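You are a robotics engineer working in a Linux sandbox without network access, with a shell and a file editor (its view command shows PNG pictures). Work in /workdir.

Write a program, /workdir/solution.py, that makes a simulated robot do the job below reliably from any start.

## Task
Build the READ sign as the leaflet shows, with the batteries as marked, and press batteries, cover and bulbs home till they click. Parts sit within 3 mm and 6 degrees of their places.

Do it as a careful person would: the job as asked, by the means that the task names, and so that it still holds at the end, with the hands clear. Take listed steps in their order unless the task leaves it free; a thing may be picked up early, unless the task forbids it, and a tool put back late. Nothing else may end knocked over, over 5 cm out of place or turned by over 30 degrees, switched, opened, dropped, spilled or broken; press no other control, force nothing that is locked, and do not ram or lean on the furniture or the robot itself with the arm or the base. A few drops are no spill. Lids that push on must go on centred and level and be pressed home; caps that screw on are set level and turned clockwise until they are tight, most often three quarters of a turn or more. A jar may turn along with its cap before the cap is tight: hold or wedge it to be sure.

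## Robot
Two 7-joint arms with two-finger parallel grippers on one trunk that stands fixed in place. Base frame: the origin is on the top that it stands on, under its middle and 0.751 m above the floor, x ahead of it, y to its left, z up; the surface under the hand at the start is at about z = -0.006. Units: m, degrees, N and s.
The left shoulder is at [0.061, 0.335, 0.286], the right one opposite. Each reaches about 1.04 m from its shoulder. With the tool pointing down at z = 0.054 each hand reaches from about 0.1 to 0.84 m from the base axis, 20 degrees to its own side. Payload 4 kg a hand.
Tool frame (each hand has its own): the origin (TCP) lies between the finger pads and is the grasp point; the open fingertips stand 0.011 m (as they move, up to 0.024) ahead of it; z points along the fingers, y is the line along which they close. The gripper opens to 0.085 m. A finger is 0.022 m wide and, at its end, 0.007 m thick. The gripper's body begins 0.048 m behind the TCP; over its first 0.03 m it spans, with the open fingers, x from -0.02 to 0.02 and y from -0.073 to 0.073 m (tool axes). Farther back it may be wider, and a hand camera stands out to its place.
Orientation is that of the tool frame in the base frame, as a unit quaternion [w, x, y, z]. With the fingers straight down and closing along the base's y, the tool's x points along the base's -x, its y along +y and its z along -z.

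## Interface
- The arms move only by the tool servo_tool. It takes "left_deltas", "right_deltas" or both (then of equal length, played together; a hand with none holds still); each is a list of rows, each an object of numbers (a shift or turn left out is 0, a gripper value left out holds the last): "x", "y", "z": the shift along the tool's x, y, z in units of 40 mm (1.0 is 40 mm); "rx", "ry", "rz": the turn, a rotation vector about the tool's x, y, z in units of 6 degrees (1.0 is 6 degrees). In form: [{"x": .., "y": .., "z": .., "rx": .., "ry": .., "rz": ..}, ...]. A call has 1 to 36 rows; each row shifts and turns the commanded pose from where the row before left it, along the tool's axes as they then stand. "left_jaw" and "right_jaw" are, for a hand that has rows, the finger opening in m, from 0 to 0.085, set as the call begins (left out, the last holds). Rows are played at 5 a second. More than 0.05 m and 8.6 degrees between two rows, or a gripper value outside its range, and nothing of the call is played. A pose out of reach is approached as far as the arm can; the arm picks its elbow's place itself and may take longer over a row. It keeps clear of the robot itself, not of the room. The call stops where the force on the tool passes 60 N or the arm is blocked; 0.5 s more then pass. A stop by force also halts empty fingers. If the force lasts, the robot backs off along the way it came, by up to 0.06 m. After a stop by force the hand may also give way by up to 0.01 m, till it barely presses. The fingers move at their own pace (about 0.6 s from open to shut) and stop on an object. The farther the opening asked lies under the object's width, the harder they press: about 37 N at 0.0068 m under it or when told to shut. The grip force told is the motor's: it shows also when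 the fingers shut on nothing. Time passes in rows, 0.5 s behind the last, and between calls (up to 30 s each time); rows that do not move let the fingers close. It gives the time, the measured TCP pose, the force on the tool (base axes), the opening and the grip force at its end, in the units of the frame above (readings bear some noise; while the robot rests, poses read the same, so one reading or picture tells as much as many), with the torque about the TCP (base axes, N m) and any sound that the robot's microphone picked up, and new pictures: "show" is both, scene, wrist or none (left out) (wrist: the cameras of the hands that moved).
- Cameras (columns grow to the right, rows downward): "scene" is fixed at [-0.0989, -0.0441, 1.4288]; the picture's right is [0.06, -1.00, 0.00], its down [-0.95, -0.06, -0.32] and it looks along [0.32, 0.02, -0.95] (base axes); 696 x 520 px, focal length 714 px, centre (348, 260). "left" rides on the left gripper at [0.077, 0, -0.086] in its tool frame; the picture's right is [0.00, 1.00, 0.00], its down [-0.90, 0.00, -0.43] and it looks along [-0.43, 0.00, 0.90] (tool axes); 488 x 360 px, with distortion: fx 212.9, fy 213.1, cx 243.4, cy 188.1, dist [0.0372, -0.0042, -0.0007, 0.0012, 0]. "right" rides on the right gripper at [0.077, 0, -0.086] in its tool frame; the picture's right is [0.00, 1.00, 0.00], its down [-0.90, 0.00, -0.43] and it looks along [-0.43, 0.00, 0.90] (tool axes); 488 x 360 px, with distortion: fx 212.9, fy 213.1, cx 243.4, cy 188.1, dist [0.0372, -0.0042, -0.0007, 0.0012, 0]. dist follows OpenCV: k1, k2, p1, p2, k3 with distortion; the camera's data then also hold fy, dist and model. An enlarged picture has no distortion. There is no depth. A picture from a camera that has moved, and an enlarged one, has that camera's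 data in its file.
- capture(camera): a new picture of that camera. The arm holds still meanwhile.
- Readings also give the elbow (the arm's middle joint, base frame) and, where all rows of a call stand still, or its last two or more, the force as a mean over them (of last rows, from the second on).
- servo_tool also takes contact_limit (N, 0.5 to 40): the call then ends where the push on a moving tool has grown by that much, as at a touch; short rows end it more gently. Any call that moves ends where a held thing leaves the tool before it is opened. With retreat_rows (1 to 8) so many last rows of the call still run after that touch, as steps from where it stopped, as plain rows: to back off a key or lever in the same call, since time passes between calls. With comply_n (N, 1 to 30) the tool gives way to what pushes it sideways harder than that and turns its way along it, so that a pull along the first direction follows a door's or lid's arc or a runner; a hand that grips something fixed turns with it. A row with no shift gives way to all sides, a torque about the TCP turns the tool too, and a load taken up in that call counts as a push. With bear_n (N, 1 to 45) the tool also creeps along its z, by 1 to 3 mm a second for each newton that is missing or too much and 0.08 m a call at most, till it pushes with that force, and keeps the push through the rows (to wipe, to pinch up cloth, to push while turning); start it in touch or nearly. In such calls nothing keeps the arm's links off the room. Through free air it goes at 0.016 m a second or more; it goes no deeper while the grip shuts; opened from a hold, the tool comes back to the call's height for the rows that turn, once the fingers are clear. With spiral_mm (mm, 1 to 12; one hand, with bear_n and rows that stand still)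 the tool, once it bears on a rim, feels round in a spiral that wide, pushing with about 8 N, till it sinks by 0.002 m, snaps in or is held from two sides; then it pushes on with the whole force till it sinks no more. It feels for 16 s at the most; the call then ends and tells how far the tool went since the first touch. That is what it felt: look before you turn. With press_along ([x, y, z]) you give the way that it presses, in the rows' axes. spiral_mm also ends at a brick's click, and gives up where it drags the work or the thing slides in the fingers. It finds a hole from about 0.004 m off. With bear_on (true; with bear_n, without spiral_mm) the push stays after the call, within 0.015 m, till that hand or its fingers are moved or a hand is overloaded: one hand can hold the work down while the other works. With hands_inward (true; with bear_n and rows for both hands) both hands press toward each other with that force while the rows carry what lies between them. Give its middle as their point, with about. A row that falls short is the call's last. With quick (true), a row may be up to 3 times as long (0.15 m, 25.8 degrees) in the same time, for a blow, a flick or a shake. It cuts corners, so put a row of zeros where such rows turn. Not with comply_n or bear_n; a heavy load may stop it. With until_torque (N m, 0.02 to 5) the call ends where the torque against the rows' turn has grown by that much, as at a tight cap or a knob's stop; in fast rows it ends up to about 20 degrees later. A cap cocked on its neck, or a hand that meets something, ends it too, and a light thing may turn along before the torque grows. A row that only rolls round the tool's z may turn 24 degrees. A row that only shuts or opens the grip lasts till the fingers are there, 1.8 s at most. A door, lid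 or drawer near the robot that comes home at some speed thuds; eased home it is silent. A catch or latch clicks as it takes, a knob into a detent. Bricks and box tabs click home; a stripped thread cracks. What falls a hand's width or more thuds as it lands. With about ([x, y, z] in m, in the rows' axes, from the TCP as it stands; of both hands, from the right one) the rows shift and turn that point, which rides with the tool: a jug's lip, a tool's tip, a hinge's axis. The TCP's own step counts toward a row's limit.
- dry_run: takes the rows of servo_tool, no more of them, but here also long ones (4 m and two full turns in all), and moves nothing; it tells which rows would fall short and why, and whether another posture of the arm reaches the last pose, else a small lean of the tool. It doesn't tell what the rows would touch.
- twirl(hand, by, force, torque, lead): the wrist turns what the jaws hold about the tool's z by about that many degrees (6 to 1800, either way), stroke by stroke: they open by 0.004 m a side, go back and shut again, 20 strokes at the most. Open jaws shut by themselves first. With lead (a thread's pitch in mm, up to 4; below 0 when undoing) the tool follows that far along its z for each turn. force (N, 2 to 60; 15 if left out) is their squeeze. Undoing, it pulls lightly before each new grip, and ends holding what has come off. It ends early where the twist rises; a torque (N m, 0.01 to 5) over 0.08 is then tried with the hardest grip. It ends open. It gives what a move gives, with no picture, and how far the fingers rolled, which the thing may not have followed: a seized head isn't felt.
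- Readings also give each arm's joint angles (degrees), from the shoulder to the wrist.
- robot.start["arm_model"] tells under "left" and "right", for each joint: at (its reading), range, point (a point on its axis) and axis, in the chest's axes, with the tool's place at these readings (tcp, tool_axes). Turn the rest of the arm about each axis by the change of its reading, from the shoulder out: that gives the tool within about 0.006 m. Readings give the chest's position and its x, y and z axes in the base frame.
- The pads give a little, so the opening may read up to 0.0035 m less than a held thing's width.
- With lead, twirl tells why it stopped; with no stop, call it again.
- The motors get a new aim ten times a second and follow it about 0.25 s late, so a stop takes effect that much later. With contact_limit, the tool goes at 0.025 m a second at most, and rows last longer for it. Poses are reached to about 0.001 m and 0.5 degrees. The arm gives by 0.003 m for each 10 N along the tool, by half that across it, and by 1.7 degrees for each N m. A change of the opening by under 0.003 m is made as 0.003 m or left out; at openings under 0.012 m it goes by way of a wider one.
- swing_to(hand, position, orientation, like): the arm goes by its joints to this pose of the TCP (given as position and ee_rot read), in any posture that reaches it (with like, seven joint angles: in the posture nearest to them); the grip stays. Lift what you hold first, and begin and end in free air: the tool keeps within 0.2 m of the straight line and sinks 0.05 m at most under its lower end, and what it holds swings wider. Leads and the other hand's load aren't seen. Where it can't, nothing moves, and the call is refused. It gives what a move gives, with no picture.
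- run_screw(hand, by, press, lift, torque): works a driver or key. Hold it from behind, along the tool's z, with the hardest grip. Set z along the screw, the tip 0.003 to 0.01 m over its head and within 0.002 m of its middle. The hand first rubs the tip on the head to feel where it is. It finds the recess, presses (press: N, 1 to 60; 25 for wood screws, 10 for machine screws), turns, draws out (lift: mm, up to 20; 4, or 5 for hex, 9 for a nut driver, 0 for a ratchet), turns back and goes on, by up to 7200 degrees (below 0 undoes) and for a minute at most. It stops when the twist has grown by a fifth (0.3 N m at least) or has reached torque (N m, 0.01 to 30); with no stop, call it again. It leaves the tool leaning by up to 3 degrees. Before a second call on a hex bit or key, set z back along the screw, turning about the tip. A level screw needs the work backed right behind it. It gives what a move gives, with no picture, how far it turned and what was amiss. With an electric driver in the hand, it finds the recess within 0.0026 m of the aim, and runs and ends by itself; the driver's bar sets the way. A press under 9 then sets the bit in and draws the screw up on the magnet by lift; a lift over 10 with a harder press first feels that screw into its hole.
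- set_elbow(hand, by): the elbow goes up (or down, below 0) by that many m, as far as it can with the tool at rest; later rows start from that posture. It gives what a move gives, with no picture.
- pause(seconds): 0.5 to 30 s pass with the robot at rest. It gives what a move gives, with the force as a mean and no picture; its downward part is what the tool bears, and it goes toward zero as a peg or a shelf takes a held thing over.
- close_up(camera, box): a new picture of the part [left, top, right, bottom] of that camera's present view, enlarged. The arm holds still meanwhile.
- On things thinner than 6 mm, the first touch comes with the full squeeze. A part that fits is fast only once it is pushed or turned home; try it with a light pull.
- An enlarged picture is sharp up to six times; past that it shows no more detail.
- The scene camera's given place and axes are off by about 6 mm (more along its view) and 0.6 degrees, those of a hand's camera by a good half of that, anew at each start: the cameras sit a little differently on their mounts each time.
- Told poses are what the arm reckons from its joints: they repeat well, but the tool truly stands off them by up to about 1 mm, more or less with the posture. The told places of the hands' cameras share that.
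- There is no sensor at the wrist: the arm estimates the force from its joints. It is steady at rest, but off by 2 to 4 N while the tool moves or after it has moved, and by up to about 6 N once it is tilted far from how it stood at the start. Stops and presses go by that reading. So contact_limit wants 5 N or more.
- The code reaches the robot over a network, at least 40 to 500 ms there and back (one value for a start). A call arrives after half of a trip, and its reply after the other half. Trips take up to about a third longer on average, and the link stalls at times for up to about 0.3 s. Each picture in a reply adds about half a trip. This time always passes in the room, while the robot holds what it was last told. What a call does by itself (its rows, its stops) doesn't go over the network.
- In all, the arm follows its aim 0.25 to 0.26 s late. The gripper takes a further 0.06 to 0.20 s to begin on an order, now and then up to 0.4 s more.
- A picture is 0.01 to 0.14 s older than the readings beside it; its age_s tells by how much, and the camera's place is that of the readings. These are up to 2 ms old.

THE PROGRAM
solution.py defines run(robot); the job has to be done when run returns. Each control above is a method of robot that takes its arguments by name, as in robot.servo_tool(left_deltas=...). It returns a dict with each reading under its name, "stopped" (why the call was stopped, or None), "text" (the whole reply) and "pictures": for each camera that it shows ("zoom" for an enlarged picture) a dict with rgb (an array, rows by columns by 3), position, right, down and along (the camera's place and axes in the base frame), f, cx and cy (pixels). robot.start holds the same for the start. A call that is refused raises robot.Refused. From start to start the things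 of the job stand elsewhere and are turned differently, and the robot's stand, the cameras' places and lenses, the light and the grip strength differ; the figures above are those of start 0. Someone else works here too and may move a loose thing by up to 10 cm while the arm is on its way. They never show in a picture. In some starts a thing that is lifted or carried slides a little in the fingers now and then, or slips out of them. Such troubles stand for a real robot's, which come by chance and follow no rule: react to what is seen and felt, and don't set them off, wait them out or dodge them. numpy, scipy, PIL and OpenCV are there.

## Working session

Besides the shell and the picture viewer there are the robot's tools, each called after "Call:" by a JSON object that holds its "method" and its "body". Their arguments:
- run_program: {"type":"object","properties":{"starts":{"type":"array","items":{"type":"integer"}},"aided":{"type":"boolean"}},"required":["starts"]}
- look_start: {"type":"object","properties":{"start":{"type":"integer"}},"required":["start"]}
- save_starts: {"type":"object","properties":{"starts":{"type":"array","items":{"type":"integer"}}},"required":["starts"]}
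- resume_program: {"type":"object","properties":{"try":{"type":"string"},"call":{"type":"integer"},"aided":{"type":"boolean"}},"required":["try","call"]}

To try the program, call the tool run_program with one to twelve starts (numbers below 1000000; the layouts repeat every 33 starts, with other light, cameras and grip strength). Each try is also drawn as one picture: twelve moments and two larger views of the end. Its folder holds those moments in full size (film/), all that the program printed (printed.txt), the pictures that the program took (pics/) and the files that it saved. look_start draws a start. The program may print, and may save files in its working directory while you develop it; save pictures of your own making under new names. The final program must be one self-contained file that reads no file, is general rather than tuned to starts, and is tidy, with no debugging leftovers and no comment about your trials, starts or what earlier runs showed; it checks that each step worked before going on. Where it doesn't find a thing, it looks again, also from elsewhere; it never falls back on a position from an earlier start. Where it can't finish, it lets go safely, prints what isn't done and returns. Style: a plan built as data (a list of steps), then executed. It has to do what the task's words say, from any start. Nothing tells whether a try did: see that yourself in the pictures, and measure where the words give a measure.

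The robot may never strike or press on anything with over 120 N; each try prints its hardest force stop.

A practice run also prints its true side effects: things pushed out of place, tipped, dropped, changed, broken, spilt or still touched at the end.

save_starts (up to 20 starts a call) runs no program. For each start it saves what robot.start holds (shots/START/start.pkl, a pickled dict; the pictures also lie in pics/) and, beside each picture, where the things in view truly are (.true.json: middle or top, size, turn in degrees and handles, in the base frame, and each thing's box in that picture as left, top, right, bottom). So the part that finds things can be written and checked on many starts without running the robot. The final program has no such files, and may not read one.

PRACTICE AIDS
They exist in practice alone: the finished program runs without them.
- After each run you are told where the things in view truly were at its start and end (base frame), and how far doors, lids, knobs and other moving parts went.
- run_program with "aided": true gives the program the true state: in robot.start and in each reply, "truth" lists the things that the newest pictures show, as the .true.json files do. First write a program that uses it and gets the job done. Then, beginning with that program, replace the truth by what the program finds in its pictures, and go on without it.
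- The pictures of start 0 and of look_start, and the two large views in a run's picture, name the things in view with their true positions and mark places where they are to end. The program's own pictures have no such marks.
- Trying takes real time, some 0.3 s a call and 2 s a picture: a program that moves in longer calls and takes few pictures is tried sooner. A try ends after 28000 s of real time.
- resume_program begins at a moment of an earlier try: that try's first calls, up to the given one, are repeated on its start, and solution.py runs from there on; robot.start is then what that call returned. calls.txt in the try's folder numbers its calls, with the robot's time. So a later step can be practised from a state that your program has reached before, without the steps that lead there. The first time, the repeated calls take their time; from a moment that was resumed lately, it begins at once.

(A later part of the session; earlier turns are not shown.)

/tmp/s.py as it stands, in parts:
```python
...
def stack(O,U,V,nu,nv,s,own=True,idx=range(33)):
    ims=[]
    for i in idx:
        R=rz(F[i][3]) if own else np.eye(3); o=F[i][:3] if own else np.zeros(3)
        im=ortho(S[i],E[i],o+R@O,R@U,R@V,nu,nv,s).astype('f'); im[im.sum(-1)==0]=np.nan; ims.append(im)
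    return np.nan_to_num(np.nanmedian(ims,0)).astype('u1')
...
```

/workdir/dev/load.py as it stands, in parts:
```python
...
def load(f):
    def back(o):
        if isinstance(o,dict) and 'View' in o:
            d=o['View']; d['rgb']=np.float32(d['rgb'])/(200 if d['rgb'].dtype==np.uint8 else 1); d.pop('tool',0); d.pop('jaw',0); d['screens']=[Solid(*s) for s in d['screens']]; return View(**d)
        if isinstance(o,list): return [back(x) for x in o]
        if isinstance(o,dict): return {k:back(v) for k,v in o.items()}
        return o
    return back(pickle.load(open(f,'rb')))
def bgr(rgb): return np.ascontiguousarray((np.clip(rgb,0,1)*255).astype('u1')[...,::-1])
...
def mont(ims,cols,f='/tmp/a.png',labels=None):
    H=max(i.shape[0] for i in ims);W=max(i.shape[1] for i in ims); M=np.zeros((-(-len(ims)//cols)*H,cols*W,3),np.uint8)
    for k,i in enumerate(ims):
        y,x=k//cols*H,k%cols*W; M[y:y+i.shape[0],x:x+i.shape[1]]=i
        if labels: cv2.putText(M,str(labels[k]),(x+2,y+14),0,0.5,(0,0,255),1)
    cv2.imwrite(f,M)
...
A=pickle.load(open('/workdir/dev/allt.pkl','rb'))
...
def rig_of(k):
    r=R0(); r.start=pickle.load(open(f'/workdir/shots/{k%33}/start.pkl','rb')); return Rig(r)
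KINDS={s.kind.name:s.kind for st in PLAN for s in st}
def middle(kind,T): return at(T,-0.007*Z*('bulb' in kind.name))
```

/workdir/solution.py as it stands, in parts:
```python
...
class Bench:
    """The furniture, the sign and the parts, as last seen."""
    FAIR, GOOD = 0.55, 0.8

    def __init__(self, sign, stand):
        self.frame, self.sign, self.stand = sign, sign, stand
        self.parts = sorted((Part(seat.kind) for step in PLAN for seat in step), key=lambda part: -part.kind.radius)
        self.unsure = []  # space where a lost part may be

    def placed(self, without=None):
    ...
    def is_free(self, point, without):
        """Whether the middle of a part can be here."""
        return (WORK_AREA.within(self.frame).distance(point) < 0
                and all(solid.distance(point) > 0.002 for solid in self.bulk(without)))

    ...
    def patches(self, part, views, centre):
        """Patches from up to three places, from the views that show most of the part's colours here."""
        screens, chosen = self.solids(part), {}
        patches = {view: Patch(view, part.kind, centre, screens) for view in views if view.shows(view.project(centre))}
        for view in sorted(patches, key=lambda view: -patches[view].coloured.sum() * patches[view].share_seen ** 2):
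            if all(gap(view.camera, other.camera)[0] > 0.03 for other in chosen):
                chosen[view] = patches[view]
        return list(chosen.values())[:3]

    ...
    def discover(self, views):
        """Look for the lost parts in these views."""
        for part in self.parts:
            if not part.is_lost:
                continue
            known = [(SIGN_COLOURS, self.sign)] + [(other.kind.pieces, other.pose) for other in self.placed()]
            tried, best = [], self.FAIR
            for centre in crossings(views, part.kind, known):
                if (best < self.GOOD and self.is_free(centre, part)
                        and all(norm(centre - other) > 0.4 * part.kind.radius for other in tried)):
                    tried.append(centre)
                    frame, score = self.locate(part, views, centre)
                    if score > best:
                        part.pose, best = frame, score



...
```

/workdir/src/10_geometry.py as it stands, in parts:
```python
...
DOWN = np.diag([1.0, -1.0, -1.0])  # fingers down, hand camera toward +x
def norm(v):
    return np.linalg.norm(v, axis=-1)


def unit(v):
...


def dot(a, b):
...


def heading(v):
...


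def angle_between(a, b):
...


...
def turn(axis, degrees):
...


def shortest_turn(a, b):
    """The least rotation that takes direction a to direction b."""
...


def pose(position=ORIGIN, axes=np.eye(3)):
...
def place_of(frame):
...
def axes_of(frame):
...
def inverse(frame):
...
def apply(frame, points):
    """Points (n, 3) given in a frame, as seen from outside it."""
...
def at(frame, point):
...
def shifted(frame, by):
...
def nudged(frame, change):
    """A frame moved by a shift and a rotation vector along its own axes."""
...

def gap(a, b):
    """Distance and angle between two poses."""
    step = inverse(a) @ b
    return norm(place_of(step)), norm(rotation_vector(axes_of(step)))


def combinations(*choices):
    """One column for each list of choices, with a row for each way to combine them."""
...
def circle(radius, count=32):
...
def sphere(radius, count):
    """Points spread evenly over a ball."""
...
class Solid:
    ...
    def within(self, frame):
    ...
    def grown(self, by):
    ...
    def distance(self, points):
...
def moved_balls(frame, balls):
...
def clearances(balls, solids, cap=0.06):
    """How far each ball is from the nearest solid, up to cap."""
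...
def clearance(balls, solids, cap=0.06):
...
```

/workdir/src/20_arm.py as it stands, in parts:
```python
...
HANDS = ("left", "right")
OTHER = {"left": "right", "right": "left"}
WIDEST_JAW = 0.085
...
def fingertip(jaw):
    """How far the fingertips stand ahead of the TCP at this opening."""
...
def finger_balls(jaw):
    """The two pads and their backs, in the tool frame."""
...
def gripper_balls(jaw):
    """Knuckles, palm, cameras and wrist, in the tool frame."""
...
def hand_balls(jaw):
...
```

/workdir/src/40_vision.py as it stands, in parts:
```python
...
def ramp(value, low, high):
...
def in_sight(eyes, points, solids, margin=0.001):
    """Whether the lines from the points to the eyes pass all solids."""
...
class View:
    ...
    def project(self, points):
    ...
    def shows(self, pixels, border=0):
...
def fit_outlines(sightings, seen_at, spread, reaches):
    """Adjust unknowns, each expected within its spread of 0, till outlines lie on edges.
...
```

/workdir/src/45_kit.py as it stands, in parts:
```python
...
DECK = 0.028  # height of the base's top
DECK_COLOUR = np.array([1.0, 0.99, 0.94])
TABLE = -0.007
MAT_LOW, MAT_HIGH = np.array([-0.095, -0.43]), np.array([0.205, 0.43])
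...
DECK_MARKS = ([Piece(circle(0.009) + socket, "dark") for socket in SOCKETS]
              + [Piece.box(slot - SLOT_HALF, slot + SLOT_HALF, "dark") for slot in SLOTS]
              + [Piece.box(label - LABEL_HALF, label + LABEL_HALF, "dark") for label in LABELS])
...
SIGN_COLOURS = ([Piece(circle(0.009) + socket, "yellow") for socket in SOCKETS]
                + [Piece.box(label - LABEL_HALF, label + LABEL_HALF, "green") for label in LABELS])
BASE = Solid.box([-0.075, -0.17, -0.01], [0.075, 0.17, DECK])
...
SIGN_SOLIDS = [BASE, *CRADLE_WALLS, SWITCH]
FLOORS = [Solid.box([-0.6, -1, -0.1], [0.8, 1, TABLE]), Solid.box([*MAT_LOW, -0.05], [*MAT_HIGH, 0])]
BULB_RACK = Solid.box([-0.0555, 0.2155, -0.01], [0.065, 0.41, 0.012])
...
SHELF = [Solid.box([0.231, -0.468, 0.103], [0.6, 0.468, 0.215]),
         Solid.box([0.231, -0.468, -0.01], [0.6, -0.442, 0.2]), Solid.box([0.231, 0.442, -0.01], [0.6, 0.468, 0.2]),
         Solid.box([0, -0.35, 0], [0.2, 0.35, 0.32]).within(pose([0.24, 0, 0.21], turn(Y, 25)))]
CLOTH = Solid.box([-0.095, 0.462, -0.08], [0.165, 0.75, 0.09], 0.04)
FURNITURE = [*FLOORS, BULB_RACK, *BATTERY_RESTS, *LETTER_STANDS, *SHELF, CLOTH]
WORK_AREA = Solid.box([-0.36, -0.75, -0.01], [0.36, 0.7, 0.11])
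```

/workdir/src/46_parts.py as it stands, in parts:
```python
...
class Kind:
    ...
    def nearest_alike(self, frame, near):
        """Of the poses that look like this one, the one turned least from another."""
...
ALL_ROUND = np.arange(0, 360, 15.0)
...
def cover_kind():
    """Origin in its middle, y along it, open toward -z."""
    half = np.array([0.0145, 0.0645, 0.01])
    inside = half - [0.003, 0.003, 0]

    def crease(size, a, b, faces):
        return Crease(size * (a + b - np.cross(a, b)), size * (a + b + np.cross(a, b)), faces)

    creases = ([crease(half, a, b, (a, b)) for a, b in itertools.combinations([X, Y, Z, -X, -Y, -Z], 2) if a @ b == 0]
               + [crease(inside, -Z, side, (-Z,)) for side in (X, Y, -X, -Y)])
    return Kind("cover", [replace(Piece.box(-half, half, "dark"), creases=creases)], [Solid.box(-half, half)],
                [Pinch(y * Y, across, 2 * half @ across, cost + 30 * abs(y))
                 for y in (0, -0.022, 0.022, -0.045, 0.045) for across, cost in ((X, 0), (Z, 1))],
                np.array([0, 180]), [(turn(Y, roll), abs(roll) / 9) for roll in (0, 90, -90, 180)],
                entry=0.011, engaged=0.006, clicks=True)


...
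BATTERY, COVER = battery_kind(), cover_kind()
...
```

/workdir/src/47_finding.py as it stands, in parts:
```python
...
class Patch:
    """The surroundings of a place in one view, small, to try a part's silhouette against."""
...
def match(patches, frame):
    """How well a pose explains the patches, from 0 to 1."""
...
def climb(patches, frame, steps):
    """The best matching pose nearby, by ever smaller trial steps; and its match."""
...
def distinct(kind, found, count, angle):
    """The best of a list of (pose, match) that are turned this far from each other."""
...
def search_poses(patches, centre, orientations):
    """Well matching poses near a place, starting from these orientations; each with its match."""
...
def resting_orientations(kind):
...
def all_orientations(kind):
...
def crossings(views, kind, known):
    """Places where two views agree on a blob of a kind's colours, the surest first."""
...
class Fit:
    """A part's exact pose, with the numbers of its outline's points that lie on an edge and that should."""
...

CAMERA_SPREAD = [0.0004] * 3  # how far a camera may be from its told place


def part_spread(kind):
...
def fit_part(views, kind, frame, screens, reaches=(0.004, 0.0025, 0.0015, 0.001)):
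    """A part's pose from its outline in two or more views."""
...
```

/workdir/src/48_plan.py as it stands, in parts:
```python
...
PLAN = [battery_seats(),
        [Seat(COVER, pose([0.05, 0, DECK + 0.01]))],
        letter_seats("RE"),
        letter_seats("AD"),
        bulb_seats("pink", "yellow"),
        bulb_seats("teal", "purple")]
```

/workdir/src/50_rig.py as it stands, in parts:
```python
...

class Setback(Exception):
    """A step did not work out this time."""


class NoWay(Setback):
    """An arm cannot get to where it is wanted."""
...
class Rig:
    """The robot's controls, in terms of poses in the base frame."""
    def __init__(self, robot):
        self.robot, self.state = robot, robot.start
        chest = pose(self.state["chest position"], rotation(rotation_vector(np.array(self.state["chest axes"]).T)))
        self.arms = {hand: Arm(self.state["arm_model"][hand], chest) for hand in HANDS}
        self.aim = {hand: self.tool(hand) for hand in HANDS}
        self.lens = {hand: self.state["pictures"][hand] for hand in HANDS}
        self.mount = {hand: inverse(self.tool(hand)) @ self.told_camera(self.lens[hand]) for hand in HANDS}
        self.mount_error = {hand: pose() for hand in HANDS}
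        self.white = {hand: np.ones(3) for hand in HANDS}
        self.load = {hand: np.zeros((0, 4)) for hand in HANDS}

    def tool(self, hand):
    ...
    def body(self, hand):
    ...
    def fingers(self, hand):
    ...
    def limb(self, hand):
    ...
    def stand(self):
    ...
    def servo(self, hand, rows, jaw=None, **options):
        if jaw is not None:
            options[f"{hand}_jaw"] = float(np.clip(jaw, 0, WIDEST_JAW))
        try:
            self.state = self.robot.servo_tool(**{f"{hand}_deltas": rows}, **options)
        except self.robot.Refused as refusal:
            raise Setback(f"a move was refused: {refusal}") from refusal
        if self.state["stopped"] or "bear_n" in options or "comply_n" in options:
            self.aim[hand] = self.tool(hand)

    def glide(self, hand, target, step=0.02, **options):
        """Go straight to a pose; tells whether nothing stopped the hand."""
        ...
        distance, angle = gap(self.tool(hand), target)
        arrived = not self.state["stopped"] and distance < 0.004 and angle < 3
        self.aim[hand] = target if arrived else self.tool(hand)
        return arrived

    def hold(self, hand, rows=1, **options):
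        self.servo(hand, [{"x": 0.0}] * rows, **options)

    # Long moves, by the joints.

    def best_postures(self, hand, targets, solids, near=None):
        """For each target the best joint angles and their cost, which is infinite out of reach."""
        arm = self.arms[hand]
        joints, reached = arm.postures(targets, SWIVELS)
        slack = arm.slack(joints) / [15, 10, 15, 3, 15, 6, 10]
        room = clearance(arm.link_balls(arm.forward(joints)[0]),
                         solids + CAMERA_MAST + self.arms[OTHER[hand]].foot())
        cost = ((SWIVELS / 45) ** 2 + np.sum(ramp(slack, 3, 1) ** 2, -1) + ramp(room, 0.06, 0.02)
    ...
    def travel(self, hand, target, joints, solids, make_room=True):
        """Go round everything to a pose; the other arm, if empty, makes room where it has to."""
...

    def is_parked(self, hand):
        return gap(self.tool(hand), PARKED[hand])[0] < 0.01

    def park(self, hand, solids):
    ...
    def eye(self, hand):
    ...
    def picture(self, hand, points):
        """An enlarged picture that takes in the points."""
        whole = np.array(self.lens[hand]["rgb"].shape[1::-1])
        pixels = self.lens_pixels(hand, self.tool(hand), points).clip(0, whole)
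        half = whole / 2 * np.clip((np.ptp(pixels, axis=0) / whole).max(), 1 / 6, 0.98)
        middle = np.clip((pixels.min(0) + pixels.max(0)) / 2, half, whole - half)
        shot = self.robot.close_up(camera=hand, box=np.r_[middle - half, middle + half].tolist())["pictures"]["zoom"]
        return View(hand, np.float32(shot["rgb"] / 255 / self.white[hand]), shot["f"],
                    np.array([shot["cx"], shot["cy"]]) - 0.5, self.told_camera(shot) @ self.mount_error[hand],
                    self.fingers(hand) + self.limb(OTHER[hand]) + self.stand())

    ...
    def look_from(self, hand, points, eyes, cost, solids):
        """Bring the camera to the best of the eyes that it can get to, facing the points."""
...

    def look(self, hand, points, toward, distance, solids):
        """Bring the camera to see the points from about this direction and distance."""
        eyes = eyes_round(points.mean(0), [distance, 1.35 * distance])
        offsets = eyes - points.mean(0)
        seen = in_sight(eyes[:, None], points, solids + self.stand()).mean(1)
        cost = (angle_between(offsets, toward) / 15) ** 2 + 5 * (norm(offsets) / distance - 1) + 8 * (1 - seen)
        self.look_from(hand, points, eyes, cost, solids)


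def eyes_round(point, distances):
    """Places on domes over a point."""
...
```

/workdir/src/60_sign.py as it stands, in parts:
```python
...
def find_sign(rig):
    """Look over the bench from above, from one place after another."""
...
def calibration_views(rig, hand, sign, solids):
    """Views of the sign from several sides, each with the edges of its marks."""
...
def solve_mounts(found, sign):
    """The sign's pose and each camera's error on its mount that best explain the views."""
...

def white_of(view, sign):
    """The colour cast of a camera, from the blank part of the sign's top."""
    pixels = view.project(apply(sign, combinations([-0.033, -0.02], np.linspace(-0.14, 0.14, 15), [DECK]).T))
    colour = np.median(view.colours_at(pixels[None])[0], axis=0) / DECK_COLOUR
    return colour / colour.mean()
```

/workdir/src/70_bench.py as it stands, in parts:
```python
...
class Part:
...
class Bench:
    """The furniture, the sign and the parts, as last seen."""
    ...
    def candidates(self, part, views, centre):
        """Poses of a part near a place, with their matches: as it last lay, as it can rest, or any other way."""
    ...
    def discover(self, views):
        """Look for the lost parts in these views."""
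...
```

View /workdir/start0/pics/000_scene.png

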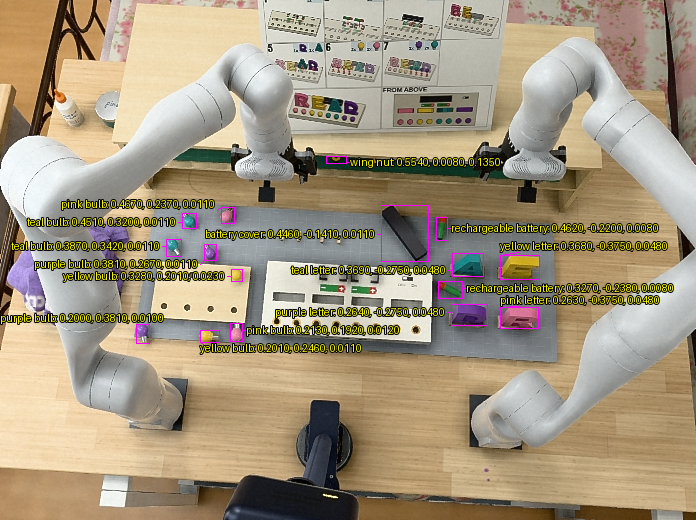

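```bash
cd /workdir; cat dev/x2.py; echo ----; cat dev/x1.py; echo ----; cat dev/c28.py | head -30; tail -n 40 runs/012_start28/log.txt 2>/dev/null | cut -c1-220
```

```text
def run(robot):
    robot=Spy(robot); now=robot.start; robot.start=S28; rig=Rig(robot); rig.state=now; rig.aim={h:rig.tool(h) for h in HANDS}
    arm=rig.arms['right']; q0=rig.joints('right'); T0=rig.tool('right')
    T=SIGN@pose([0,SLOTS[3][1],0.094+0.012+0.12],turn(Z,-90)@DOWN)
    q1=rig.best_postures('right',T[None],[])[0][0]; print(q0,q1)
    tr=arm.forward(np.linspace(q0,q1,7))[2]; print(np.c_[place_of(tr)*1e3,angle_between(tr[:,:3,2],-Z)])
    for f in (1,0.8,0.6,0.4,0.2):
        q=q0+(q1-q0)*f
        try: rig.swing('right',arm.forward(q)[2],q); print('ok',f,q,rig.joints('right')); break
        except robot.Refused as e: print(f,e)
    try: rig.swing('right',T,q1); print('ok')
    except robot.Refused as e: print(e)
----
def run(robot):
    robot=Spy(robot); rig=Rig(robot); sign=SIGN; rig.mount_error=ERR
    solids=[s.within(sign) for s in FIXTURES+[Solid.box([-0.03,-0.38,0],[0.095,-0.21,0.095])]]
    views={}
    def go(h,T):
        q,c=rig.best_postures(h,T[None],solids); log('cost',c); rig.travel(h,T,q[0],solids)
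    def truth(name):
        r=robot.capture(camera='scene')
        for t in r['truth']:
            if t['name']==name: log('TRUTH',name,at(inverse(sign),t['centre'])*1e3,t['yaw'],t['tilt'])
    def job(name,h,pick,place,jaw,w,lift,hover,toward,press):
        log(name)
        rig.hold(h,jaw=jaw); go(h,shifted(pick,0.05*Z)); rig.glide(h,pick,contact_limit=8); rig.hold(h,2,jaw=0); rig.glide(h,shifted(pick,lift*Z))
        go(h,shifted(place,lift*Z)); rig.glide(h,shifted(place,hover*Z),0.01)
        P=at(shifted(place,hover*Z),[0,0,0.02]); P[2]=0.045; box=Piece.box(P-w,P+w,None).points
        try: rig.look(OTHER[h],P[None],np.array(toward),0.3,solids+rig.arms[h].solids(rig.joints(h)))
        except Setback as e: log(e)
        views[name]=[rig.picture(h,box),rig.picture(OTHER[h],box)]
        truth(name)
        rig.glide(h,shifted(place,-0.002*Z),0.002,contact_limit=6)
        rig.hold(h,3); truth(name)
        if press:
            for n in (6,10,15,20,30,45):
                rig.hold(h,6,bear_n=n,press_along=(-Z@axes_of(place)).tolist())
                if robot.last.get('heard'): break
        truth(name)
        rig.hold(h,1,jaw=rig.jaw(h)+0.006); rig.glide(h,shifted(rig.tool(h),0.06*Z)); truth(name)
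        views[name].append(rig.picture(OTHER[h],box)); keep('views',views)
    rig.park('right',solids)
    job('yellow bulb','left',pose([0.327,0.073,0.030+0.016],turn(Z,-135)@DOWN),sign@pose(SOCKETS[2]+(0.014+0.016)*Z,turn(Z,-180)@DOWN),0.035,0.025,0.06,0.017,[-0.4,-1,0.7],True)
    solids.append(Solid.box([-0.065,0.04,0],[-0.04,0.08,0.055]).within(sign))
    rig.park('left',solids)
    for nm,p,k in (('pink',[-0.02,-0.345],0),('yellow',[0.085,-0.345],1),('teal',[0.085,-0.245],2),('purple',[-0.02,-0.245],3)):
        job(nm+' letter','right',sign@pose([*p,0.094],turn(Z,-90)@DOWN),sign@pose([0,SLOTS[k][1],0.094+0.012],turn(Z,-90)@DOWN),0.035,0.06,0.12,0.02,[-0.6,1,1],False)
        solids.append(Solid.box([-0.01,SLOTS[k][1]-0.04,0],[0.01,SLOTS[k][1]+0.04,0.11]).within(sign))
----
SIGN=np.array([[0.9993983103808521, 0.034684538455884525, 0.0, 0.2797816918026827], [-0.034684538455884525, 0.999398310380852, 0.0, -0.1566333269291074], [0.0, 0.0, 0.9999999999999998, 0.00032674831288177525], [0.0, 0.0, 0.0, 1.0]])
ERR={h:np.array(e) for h,e in {'left': [[0.9999997518834196, 0.0006977465421838224, 9.686517568862888e-05, -0.001205287377108471], [-0.0006973156754470489, 0.999990168673247, -0.004379076124023292, -0.0048437068664138935], [-9.991970859893268e-05, 0.004379007491896485, 0.9999904071087071, -0.0019633360558476945], [0.0, 0.0, 0.0, 1.0]], 'right': [[0.999969062503295, -0.007813656877554403, -0.0009059815016111224, -0.0031292693611240873], [0.007811164988867839, 0.9999657872091076, -0.0027221522342645277, 0.0023650657521119395], [0.0009272204689824664, 0.0027149912467028026, 0.9999958845338976, 0.0037283676598079906], [0.0, 0.0, 0.0, 1.0]]}.items()}
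   REFUSED swing_to right it found no way there; nothing moved
   REFUSED swing_to right it found no way there; nothing moved
   REFUSED swing_to right it found no way there; nothing moved
   #1 swing r t193 [ 246.3 -357.1  186.8] [-62   7 -63 129  10  58 -98]   
   #2 swing r t197 [ 275.1 -276.3  226.8] [  12   -5   -1  128    0   57 -105]   
```

```bash
cd /workdir; cat > /tmp/t1.py <<'E'
exec(open('dev/load.py').read())
for k in map(int,sys.argv[1:]):
    D=load(f'runs/014_start{k}/data.pkl'); b=Bench(D['sign'],rig_of(k).stand()); t=time.time()
    b.discover(D['survey']); print('start',k,'%.0fs'%(time.time()-t)); row=[]
    for p in b.parts:
        if p.pose is None: row.append(p.kind.name+' LOST'); continue
        tr=min(A[k],key=lambda t:norm(middle(p.kind,p.pose)-t['centre']))
        row.append('%s %.0f t%d/%d'%(p.kind.name[:8],1e3*norm(middle(p.kind,p.pose)-tr['centre']),angle_between(p.pose[:3,2],Z),tr['tilt']))
    print(' | '.join(row))
E
(python3 /tmp/t1.py 6 8 & python3 /tmp/t1.py 10 12; wait)
```

```text
start 6 14s
cover 1 t177/0 | letter R 1 t89/0 | letter E 2 t89/0 | letter A 3 t93/0 | letter D 1 t89/0 | pink bul 1 t76/75 | pink bul 1 t62/75 | yellow b 2 t4/0 | yellow b 1 t81/75 | teal bul 1 t80/75 | teal bul 0 t75/75 | purple b 1 t80/75 | purple b 1 t44/75 | battery 1 t91/11 | battery 1 t90/11
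start 8 25s
cover 2 t3/0 | letter R 2 t89/0 | letter E 1 t89/0 | letter A 2 t93/0 | letter D 1 t91/0 | pink bul 2 t80/75 | pink bul 83 t63/53 | yellow b 2 t48/53 | yellow b 1 t91/75 | teal bul 2 t78/75 | teal bul 6 t19/75 | purple b 1 t84/75 | purple b 1 t79/75 | battery 1 t92/11 | battery 2 t87/0
start 10 22s
cover 6 t69/0 | letter R 1 t89/0 | letter E 3 t91/0 | letter A 3 t94/0 | letter D 2 t89/0 | pink bul 1 t79/75 | pink bul 1 t79/76 | yellow b 0 t82/75 | yellow b 1 t88/75 | teal bul 1 t84/75 | teal bul 3 t9/0 | purple b 2 t82/75 | purple b 1 t82/75 | battery 3 t91/11 | battery 2 t87/11
start 12 22s
cover 4 t60/14 | letter R 1 t89/0 | letter E 1 t91/0 | letter A 5 t91/0 | letter D 1 t89/0 | pink bul 1 t76/75 | pink bul 1 t76/75 | yellow b 1 t84/75 | yellow b 5 t32/75 | teal bul 3 t61/75 | teal bul 1 t74/71 | purple b 2 t83/75 | purple b 1 t77/75 | battery 1 t90/4 | battery 1 t87/11
```

```bash
cd /workdir; cat > /tmp/t3.py <<'E'
exec(open('dev/load.py').read())
k=8
D=load(f'runs/014_start{k}/data.pkl'); b=Bench(D['sign'],rig_of(k).stand()); b.parts=[p for p in b.parts if p.kind.name in('letter R','pink bulb')]
print(D['survey'][0].rgb.shape, D['close'][0][2][0].rgb.shape, D['close'][0][2][0].focus, len(finger_balls(0.02)), len(gripper_balls(0.02)), {n:len(k.balls) for n,k in KINDS.items()})
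b.discover(D['survey']); ims=[]
print([t['centre'] for t in A[k] if t['name']=='pink bulb'])
cs=[place_of(p.pose) for p in b.parts[1:]]+[np.array(t['centre']) for t in A[k] if t['name']=='pink bulb']
for c in cs:
    p=Part(KINDS['pink bulb']); bb=Bench(D['sign'],b.stand); print(c*1e3,[round(s,2) for f,s in bb.candidates(p,D['survey'],c)])
    V=sorted([v for v in D['survey'] if v.shows(v.project(c),10)],key=lambda v:norm(place_of(v.camera)-c))[:8]
    ims+=[cv2.resize(cv2.getRectSubPix(bgr(v.rgb),(90,90),tuple(v.project(c))),(150,150)) for v in V]+[np.zeros((150,150,3),'u1')]*(8-len(V))
mont(ims,8)
print(rig_of(8).arms['left'].limits)
E
python3 /tmp/t3.py
```

```text
(360, 488, 3) (360, 488, 3) 367.4 110 59 {'battery': 24, 'cover': 180, 'letter R': 176, 'letter E': 158, 'letter A': 176, 'letter D': 176, 'pink bulb': 37, 'yellow bulb': 37, 'teal bulb': 37, 'purple bulb': 37}
[[0.377, 0.233, 0.013]]
[382.84 234.39  13.1 ] [np.float64(0.9), np.float64(0.87), np.float64(0.87), np.float64(0.86)]
[185.88 248.21  13.44] [np.float64(0.91), np.float64(0.87), np.float64(0.87), np.float64(0.87)]
[377. 233.  13.] [np.float64(0.91), np.float64(0.88), np.float64(0.87), np.float64(0.87)]
[[-175. -126. -175.    2. -175. -117. -175.]
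 [ 175.  126.  175.  145.  175.  117.  175.]]
```

View /tmp/a.png

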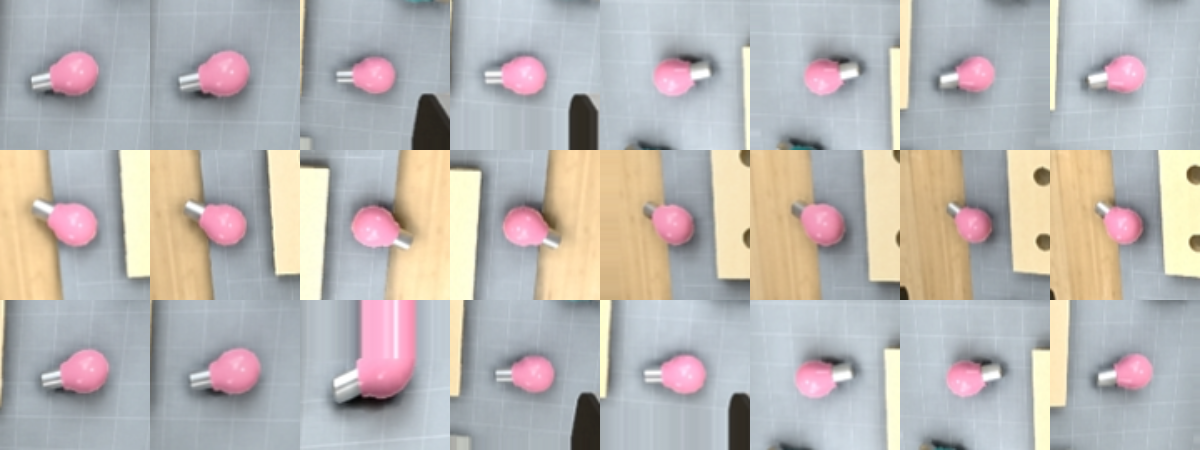

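```bash
cd /workdir; python3 - <<'E'
import re
def sub(f,a,b,n=1):
    s=open(f).read(); assert a in s,(f,a); open(f,'w').write(s.replace(a,b,n))
# white balance out
s=open('src/60_sign.py').read(); s=s[:s.index('def white_of')]; open('src/60_sign.py','w').write(s)
sub('src/45_kit.py','DECK_COLOUR = np.array([1.0, 0.99, 0.94])\n','')
sub('src/50_rig.py','        self.white = {hand: np.ones(3) for hand in HANDS}\n','')
sub('src/50_rig.py',' / 255 / self.white[hand])',' / 255)')
sub('src/50_rig.py','''        self.load = {hand: np.zeros((0, 4)) for hand in HANDS}
''','''        self.load = {hand: NO_LOAD for hand in HANDS}
        self.clicks = 0
''')
sub('src/50_rig.py','''

class Setback''','''NO_LOAD = np.zeros((0, 4))


class Setback''')
sub('src/50_rig.py','''        if self.state["stopped"] or "bear_n" in options or "comply_n" in options:''','''        self.clicks += any(sound in str(self.state.get("heard")) for sound in ("snap", "click"))
        if self.state["stopped"] or "bear_n" in options:''')
sub('src/50_rig.py','''    # Long moves, by the joints.
''','''    def bear(self, hand, force, rows, **options):
        """Push straight down, however the hand leans."""
        self.hold(hand, rows, bear_n=force, press_along=(-Z @ axes_of(self.aim[hand])).tolist(), **options)

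    # Long moves, by the joints.
''')
sub('src/50_rig.py','''    def is_parked(self, hand):''','''    def go(self, hand, target, solids):
        joints, cost = self.best_postures(hand, target[None], solids, self.joints(hand))
        if np.isinf(cost[0]):
            raise NoWay(f"out of the {hand} arm's reach")
        self.travel(hand, target, joints[0], solids)

    def withdraw(self, hand, solids):
        """Back out of close quarters, along the straight line that has most room."""
        tool = self.aim[hand]
        ways = unit(np.vstack([Z, Z - tool[:3, 2], -tool[:3, 2], Z + circle(0.5, 8)]))
        lines = shifted(tool, ways[:, None] * np.arange(0, 0.101, 0.005)[:, None])
        room = clearance(moved_balls(lines, self.body(hand)), solids + self.stand() + self.limb(OTHER[hand]), 0.02)
        shrinking = np.maximum.accumulate(np.maximum.accumulate(room, 1) - room, 1)
        merit = room - 10 * shrinking - 0.05 * norm(place_of(lines) - place_of(tool))
        merit[3:] -= 0.004
        target = lines[np.unravel_index(merit.argmax(), merit.shape)]
        if gap(tool, target)[0] > 0.001:
            self.glide(hand, target, 0.008, contact_limit=30)

    def is_parked(self, hand):''')
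sub('src/50_rig.py','''    def look(self, hand, points, toward, distance, solids):
        """Bring the camera to see the points from about this direction and distance."""''','''    def look(self, hand, points, toward, distance, solids, unlike=()):
        """Bring the camera to see the points from about this direction and distance, and from none of those."""''')
sub('src/50_rig.py','''        self.look_from(hand, points, eyes, cost, solids)


def eyes''','''        for direction in unlike:
            cost += 25 * ramp(angle_between(offsets, direction), 45, 10) ** 2
        self.look_from(hand, points, eyes, cost, solids)


def eyes''')
sub('src/46_parts.py','''np.array([0, 180]), [(turn(Y, roll), abs(roll) / 9) for roll in (0, 90, -90, 180)],''','''np.array([0, 180]), [(np.eye(3), 0), (turn(X, 90), 14), (turn(Y, 90), 28), (turn(Y, 180), 28)],''')
E
cat src/50_rig.py | sed -n 1,16p
```

```text
# ---------------------------------------------------------------- moving and looking

SWIVELS = np.array([0.0, -18, 18, -36, 36, -55, 55])
SIGHT_LINE = turn(Y, -8) @ Z  # in the tool frame; the fingers are not in its way
PARKED = {"left": pose([0.27, 0.56, 0.3], turn(Z, -30) @ DOWN),
          "right": pose([0.27, -0.56, 0.3], turn(Z, 30) @ DOWN)}
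NO_LOAD = np.zeros((0, 4))


class Setback(Exception):
    """A step did not work out this time."""


class NoWay(Setback):
    """An arm cannot get to where it is wanted."""
```

```bash
cd /workdir; cat > src/80_planner.py <<'E'
# ---------------------------------------------------------------- choosing grips

RELEASE = 0.005  # how much wider than a part the fingers open to let go of it
ABOVE = 0.04  # from this height the hand comes straight down on its goal
# Room between the open pads and the part, how far the closing pads turn the part, and the cost.
STRAIGHT_GRIPS = [(0.012, 0, 0), (0.008, 0, 0.7), (0.004, 0, 2)]
TURNING_GRIPS = [(0.008 + 0.0009 * abs(twist), twist, abs(twist) / 2) for twist in (-12, 12, -24, 24, -36, 36)]


@dataclass
class Grip:
    """A way to take hold of a part, or a stack of such ways."""
    tool: np.ndarray  # the tool's pose as the fingers close
    in_part: np.ndarray  # the same once they hold the part, in its frame
    width: float
    opening: float

    def __getitem__(self, index):
        return Grip(*(values[index] for values in vars(self).values()))


@dataclass
class Move:
    """Which hand takes a part how, and the pose that it takes it to."""
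    hand: str
    grip: Grip
    goal: np.ndarray


def lean_of(tools):
    return angle_between(tools[..., :3, 2], -Z)


def grips_on(part):
    """Many ways to take hold of a part as it lies, and their costs."""
    styles = np.array(STRAIGHT_GRIPS if part.kind.is_round else STRAIGHT_GRIPS + TURNING_GRIPS)
    style, pitch, flip, aside, depth = combinations(
        range(len(styles)), range(-80, 81, 10), [0, 180],
        [0, -0.0035, 0.0035, -0.0065, 0.0065], [0.0035, 0.005, 0.0075, 0.0095, 0.016])
    spare, twist, cost = styles[style.astype(int)].T
    cost = cost + (aside / 0.0035) ** 2 + (0.007 / depth) ** 2
    found = []
    for pinch in part.kind.pinches:
        centre, across = at(part.pose, pinch.centre), axes_of(part.pose) @ pinch.across
        if abs(across[2]) > 0.72:
            continue
        down = unit(across[2] * across - Z)
        axes = np.stack([np.cross(across, down), across, down], -1) @ turn(Y, pitch) @ turn(Z, flip)
        about_centre = pose(axes=axes) @ pose(np.c_[aside, 0 * aside, depth - fingertip(pinch.width)])
        tools = pose(centre, turn(Z, twist)) @ about_centre
        found.append((tools, inverse(part.pose) @ shifted(about_centre, centre), np.full(len(cost), pinch.width),
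                      np.minimum(pinch.width + spare, WIDEST_JAW),
                      cost + pinch.cost + (lean_of(tools) / 40) ** 2 + (across[2] / 0.25) ** 2))
    *columns, cost = (np.concatenate(column) for column in zip(*found))
    grips = Grip(*columns)
    for tool in part.failed_grips:
        distance, angle = gap(tool, grips.tool)
        cost += 4 * ramp(distance, 0.03, 0.005) * ramp(angle, 45, 10)
    return grips, cost


def way_out(tools):
    """Poses on the way from a grip: straight up a little, then back along the fingers."""
    return [tools] + [shifted(tools, 0.015 * Z) @ pose(-back * Z) for back in (0, 0.016, 0.033, 0.05)]


def crowding(tools, jaws, solids):
    """A cost for how near the hand comes to things; infinite where it would touch them."""
    cost, jaws = np.zeros(len(tools)), np.broadcast_to(jaws, len(tools))
    for jaw in np.unique(jaws):
        for balls, least, ample in ((gripper_balls(jaw), 0.003, 0.014), (finger_balls(jaw), 0.0008, 0.004)):
            rows = (jaws == jaw) & np.isfinite(cost)
            room = clearances(moved_balls(tools[rows], balls), solids, ample)
            cost[rows] += np.where(room.min(1) < least, np.inf, norm(ramp(room, ample, least) ** 2))
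    return cost


def worst_crowding(stages):
    """The greatest crowding of each row over stages of (tools, jaws, solids)."""
    cost = np.zeros(len(stages[0][0]))
    for tools, jaws, solids in stages:
        rows = np.isfinite(cost)
        cost[rows] = np.maximum(cost[rows], crowding(tools[rows], np.broadcast_to(jaws, len(cost))[rows], solids))
    return cost


def cheapest_first(cost, size):
    """The indices of the finite costs, in batches."""
    order = np.argsort(cost, kind="stable")[:np.isfinite(cost).sum()]
    return (order[start:start + size] for start in range(0, len(order), size))


class Planner:
    """Finds grips that suit both the place where a part lies and the place where it is to go."""

    def __init__(self, rig, bench):
        self.rig, self.bench = rig, bench

    def with_reach(self, cost, stages, hands=HANDS):
        """The costs (hand, row) with the strain of the arm's worst posture over stages of tool poses."""
        strain, rows = np.zeros((len(hands), len(cost))), np.isfinite(cost)
        if rows.any():
            strain[:, rows] = [np.max([self.rig.best_postures(hand, tools[rows], self.bench.solids())[1]
                                       for tools in stages], 0) for hand in hands]
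        return cost + strain

    def picking_cost(self, part, grips):
        others = self.bench.solids(part) + self.rig.stand()
        everything = others + [solid.within(part.pose) for solid in part.kind.solids]
        way = way_out(grips.tool)
        cost = worst_crowding([stage for tools in way
                               for stage in ((tools, grips.width, others), (tools, grips.opening, everything))])
        for width in np.unique(grips.width):
            rows = (grips.width == width) & np.isfinite(cost)
            room = [clearance(moved_balls(grips.in_part[rows], hand_balls(width)), part.kind.solids, 0.001)]
            room += [clearance(moved_balls(tools[rows] @ inverse(grips.in_part[rows]), part.kind.balls), others, 0.001)
                     for tools in way[2:]]
            cost[rows] += np.where(np.min(room, 0) < -0.001, np.inf, 0)
        return self.with_reach(cost, [way[0], way[-1]])

    def placing_cost(self, part, tools, widths, hands=HANDS):
        others = self.bench.solids(part) + self.rig.stand()
        way = [shifted(tools, height * Z) for height in np.linspace(0, ABOVE, 3)]
        cost = worst_crowding([(tools, widths, others)] + [(stage, widths + RELEASE, others) for stage in way])
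        return self.with_reach(cost, [way[0], way[-1]], hands)

    @staticmethod
    def leaning_cost(goals, in_part):
        """The cost (grip, goal) of how far the hand leans at the goal."""
        lean = np.degrees(np.arccos(np.clip(-in_part[..., :3, 2] @ goals[:, 2, :3].T, -1, 1)))
        return np.where(lean < 82, (lean / 30) ** 2, np.inf)

    def move(self, part, goals, goal_cost):
        """A good way to take a part to one of the goals; None if there is none."""
        grips, cost = grips_on(part)
        at_goal = np.concatenate([(self.leaning_cost(goals, some) + goal_cost).min(1)
                                  for some in np.array_split(grips.in_part, 20)])
        best, least, patience = None, np.inf, 8
        for batch in cheapest_first(cost + at_goal, 600):
            if patience <= 0 or cost[batch[0]] + at_goal[batch[0]] > least - 1:
                break
            patience -= best is not None
            some = grips[batch]
            so_far = ((cost[batch] + self.picking_cost(part, some))[..., None]
                      + self.leaning_cost(goals, some.in_part) + goal_cost)
            for pairs in itertools.islice(cheapest_first(so_far.min(0).ravel(), 300), 4):
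                i, j = np.unravel_index(pairs, so_far.shape[1:])
                if so_far[:, i, j].min() > least - 0.5:
                    break
                total = so_far[:, i, j] + self.placing_cost(part, goals[j] @ some.in_part[i], some.width[i])
                if total.min() < least:
                    hand, pair = np.unravel_index(total.argmin(), total.shape)
                    best, least = Move(HANDS[hand], some[i[pair]], goals[j[pair]]), total.min()
        return best

    def goal_for(self, part, move, goals, goal_cost, leeway=0.0):
        """The best goal for a part that is held already and may be let go this much too high; or None."""
        tools = goals @ move.grip.in_part
        cost = (goal_cost + self.leaning_cost(goals, move.grip.in_part) + gap(move.goal, goals)[1] / 15
                + self.placing_cost(part, shifted(tools, leeway * Z), move.grip.width, [move.hand])[0])
        return goals[cost.argmin()] if np.isfinite(cost.min()) else None

    def seat_goals(self, seat):
        """The poses in which a part fills a seat, and their costs."""
        return self.bench.home(seat) @ pose(axes=turn(Z, seat.kind.spins)), np.zeros(len(seat.kind.spins))

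    def spare_goals(self, part, near):
        """Poses in which a part can lie on a free spot of the mat or the table, and their costs."""
        kind, frame = part.kind, self.bench.frame
        things = self.bench.solids(part)[len(FLOORS):] + self.rig.stand()
        spots = combinations(np.arange(-0.2, 0.17, 0.015), np.arange(-0.42, 0.43, 0.02), [0]).T
        headroom = clearance(moved_balls(frame @ pose(spots), np.array([[0, 0, 0.1, 0]])), things, 0.11)
        spot_cost = norm(apply(frame, spots) - near) / 0.1 + 12 * ramp(headroom, 0.11, 0.03) ** 2
        goals, costs = [], []
        for (rest, unhandy), yaw in itertools.product(kind.rests, turn(Z, ALL_ROUND[::2])):
            points = kind.points @ (yaw @ rest).T
            low, high = (spots + points.min(0))[:, :2], (spots + points.max(0))[:, :2]
            on_mat = np.all((low > MAT_LOW + 0.005) & (high < MAT_HIGH - 0.005), 1)
            beside = np.any((high < MAT_LOW - 0.02) | (low > MAT_HIGH + 0.02), 1)
            poses = frame @ pose(spots + (TABLE * beside - points[:, 2].min())[:, None] * Z, yaw @ rest)
            room = clearance(moved_balls(poses, kind.balls[::3]), things, 0.04)
            cost = np.where((on_mat | beside) & (room > 0.01), spot_cost + 8 * ramp(room, 0.04, 0.01) ** 2, np.inf)
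            goals.extend(poses[cost.argmin()] @ pose(axes=turn(Z, kind.spins)))
            costs.extend([cost.min() + unhandy] * len(kind.spins))
        return np.array(goals), np.array(costs)

    def press(self, part):
        """The hand and the tool pose that put the shut fingertips on top of a part."""
        top = place_of(part.pose) + (part.kind.points @ part.pose[2, :3]).max() * Z
        yaw, lean, roll = combinations(ALL_ROUND, [0, -12, 12], [0, 90])
        axes = axes_of(self.bench.sign) @ turn(Z, yaw) @ turn(Y, lean) @ DOWN @ turn(Z, roll)
        tools = pose(top, axes) @ pose(-fingertip(0) * Z)
        cost = self.placing_cost(part, tools, 0.0) + np.abs(lean) / 3
        if np.isinf(cost.min()):
            raise Setback(f"no room to press the {part.kind.name}")
        hand, best = np.unravel_index(cost.argmin(), cost.shape)
        return HANDS[hand], tools[best]


E
cat > src/70_bench.py <<'E'
# ---------------------------------------------------------------- what is known of the bench

@dataclass(eq=False)
class Part:
    kind: Kind
    pose: np.ndarray = None  # None while it is carried or its place is unknown
    seat: Seat = None
    is_carried: bool = False
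    last_place: np.ndarray = None  # where to look for it first while it is lost
    failed_grips: list = field(default_factory=list)

    @property
    def is_lost(self):
        return self.pose is None and not self.is_carried

    @property
    def is_loose(self):
        return self.pose is not None and self.seat is None

    def lose(self, place):
        self.pose, self.seat, self.is_carried, self.last_place = None, None, False, place


class Bench:
    """The furniture, the sign and the parts, as last seen."""
    POOR, FAIR, GOOD = 0.3, 0.5, 0.85

    def __init__(self, sign, stand):
        self.frame, self.sign, self.stand = sign, sign, stand
        self.parts = sorted((Part(seat.kind) for step in PLAN for seat in step), key=lambda part: -part.kind.radius)

    def home(self, seat):
        return self.sign @ seat.pose

    def move_sign(self, sign):
        self.sign = sign
        for part in self.parts:
            if part.seat:
                part.pose = self.home(part.seat)

    def placed(self, without=None):
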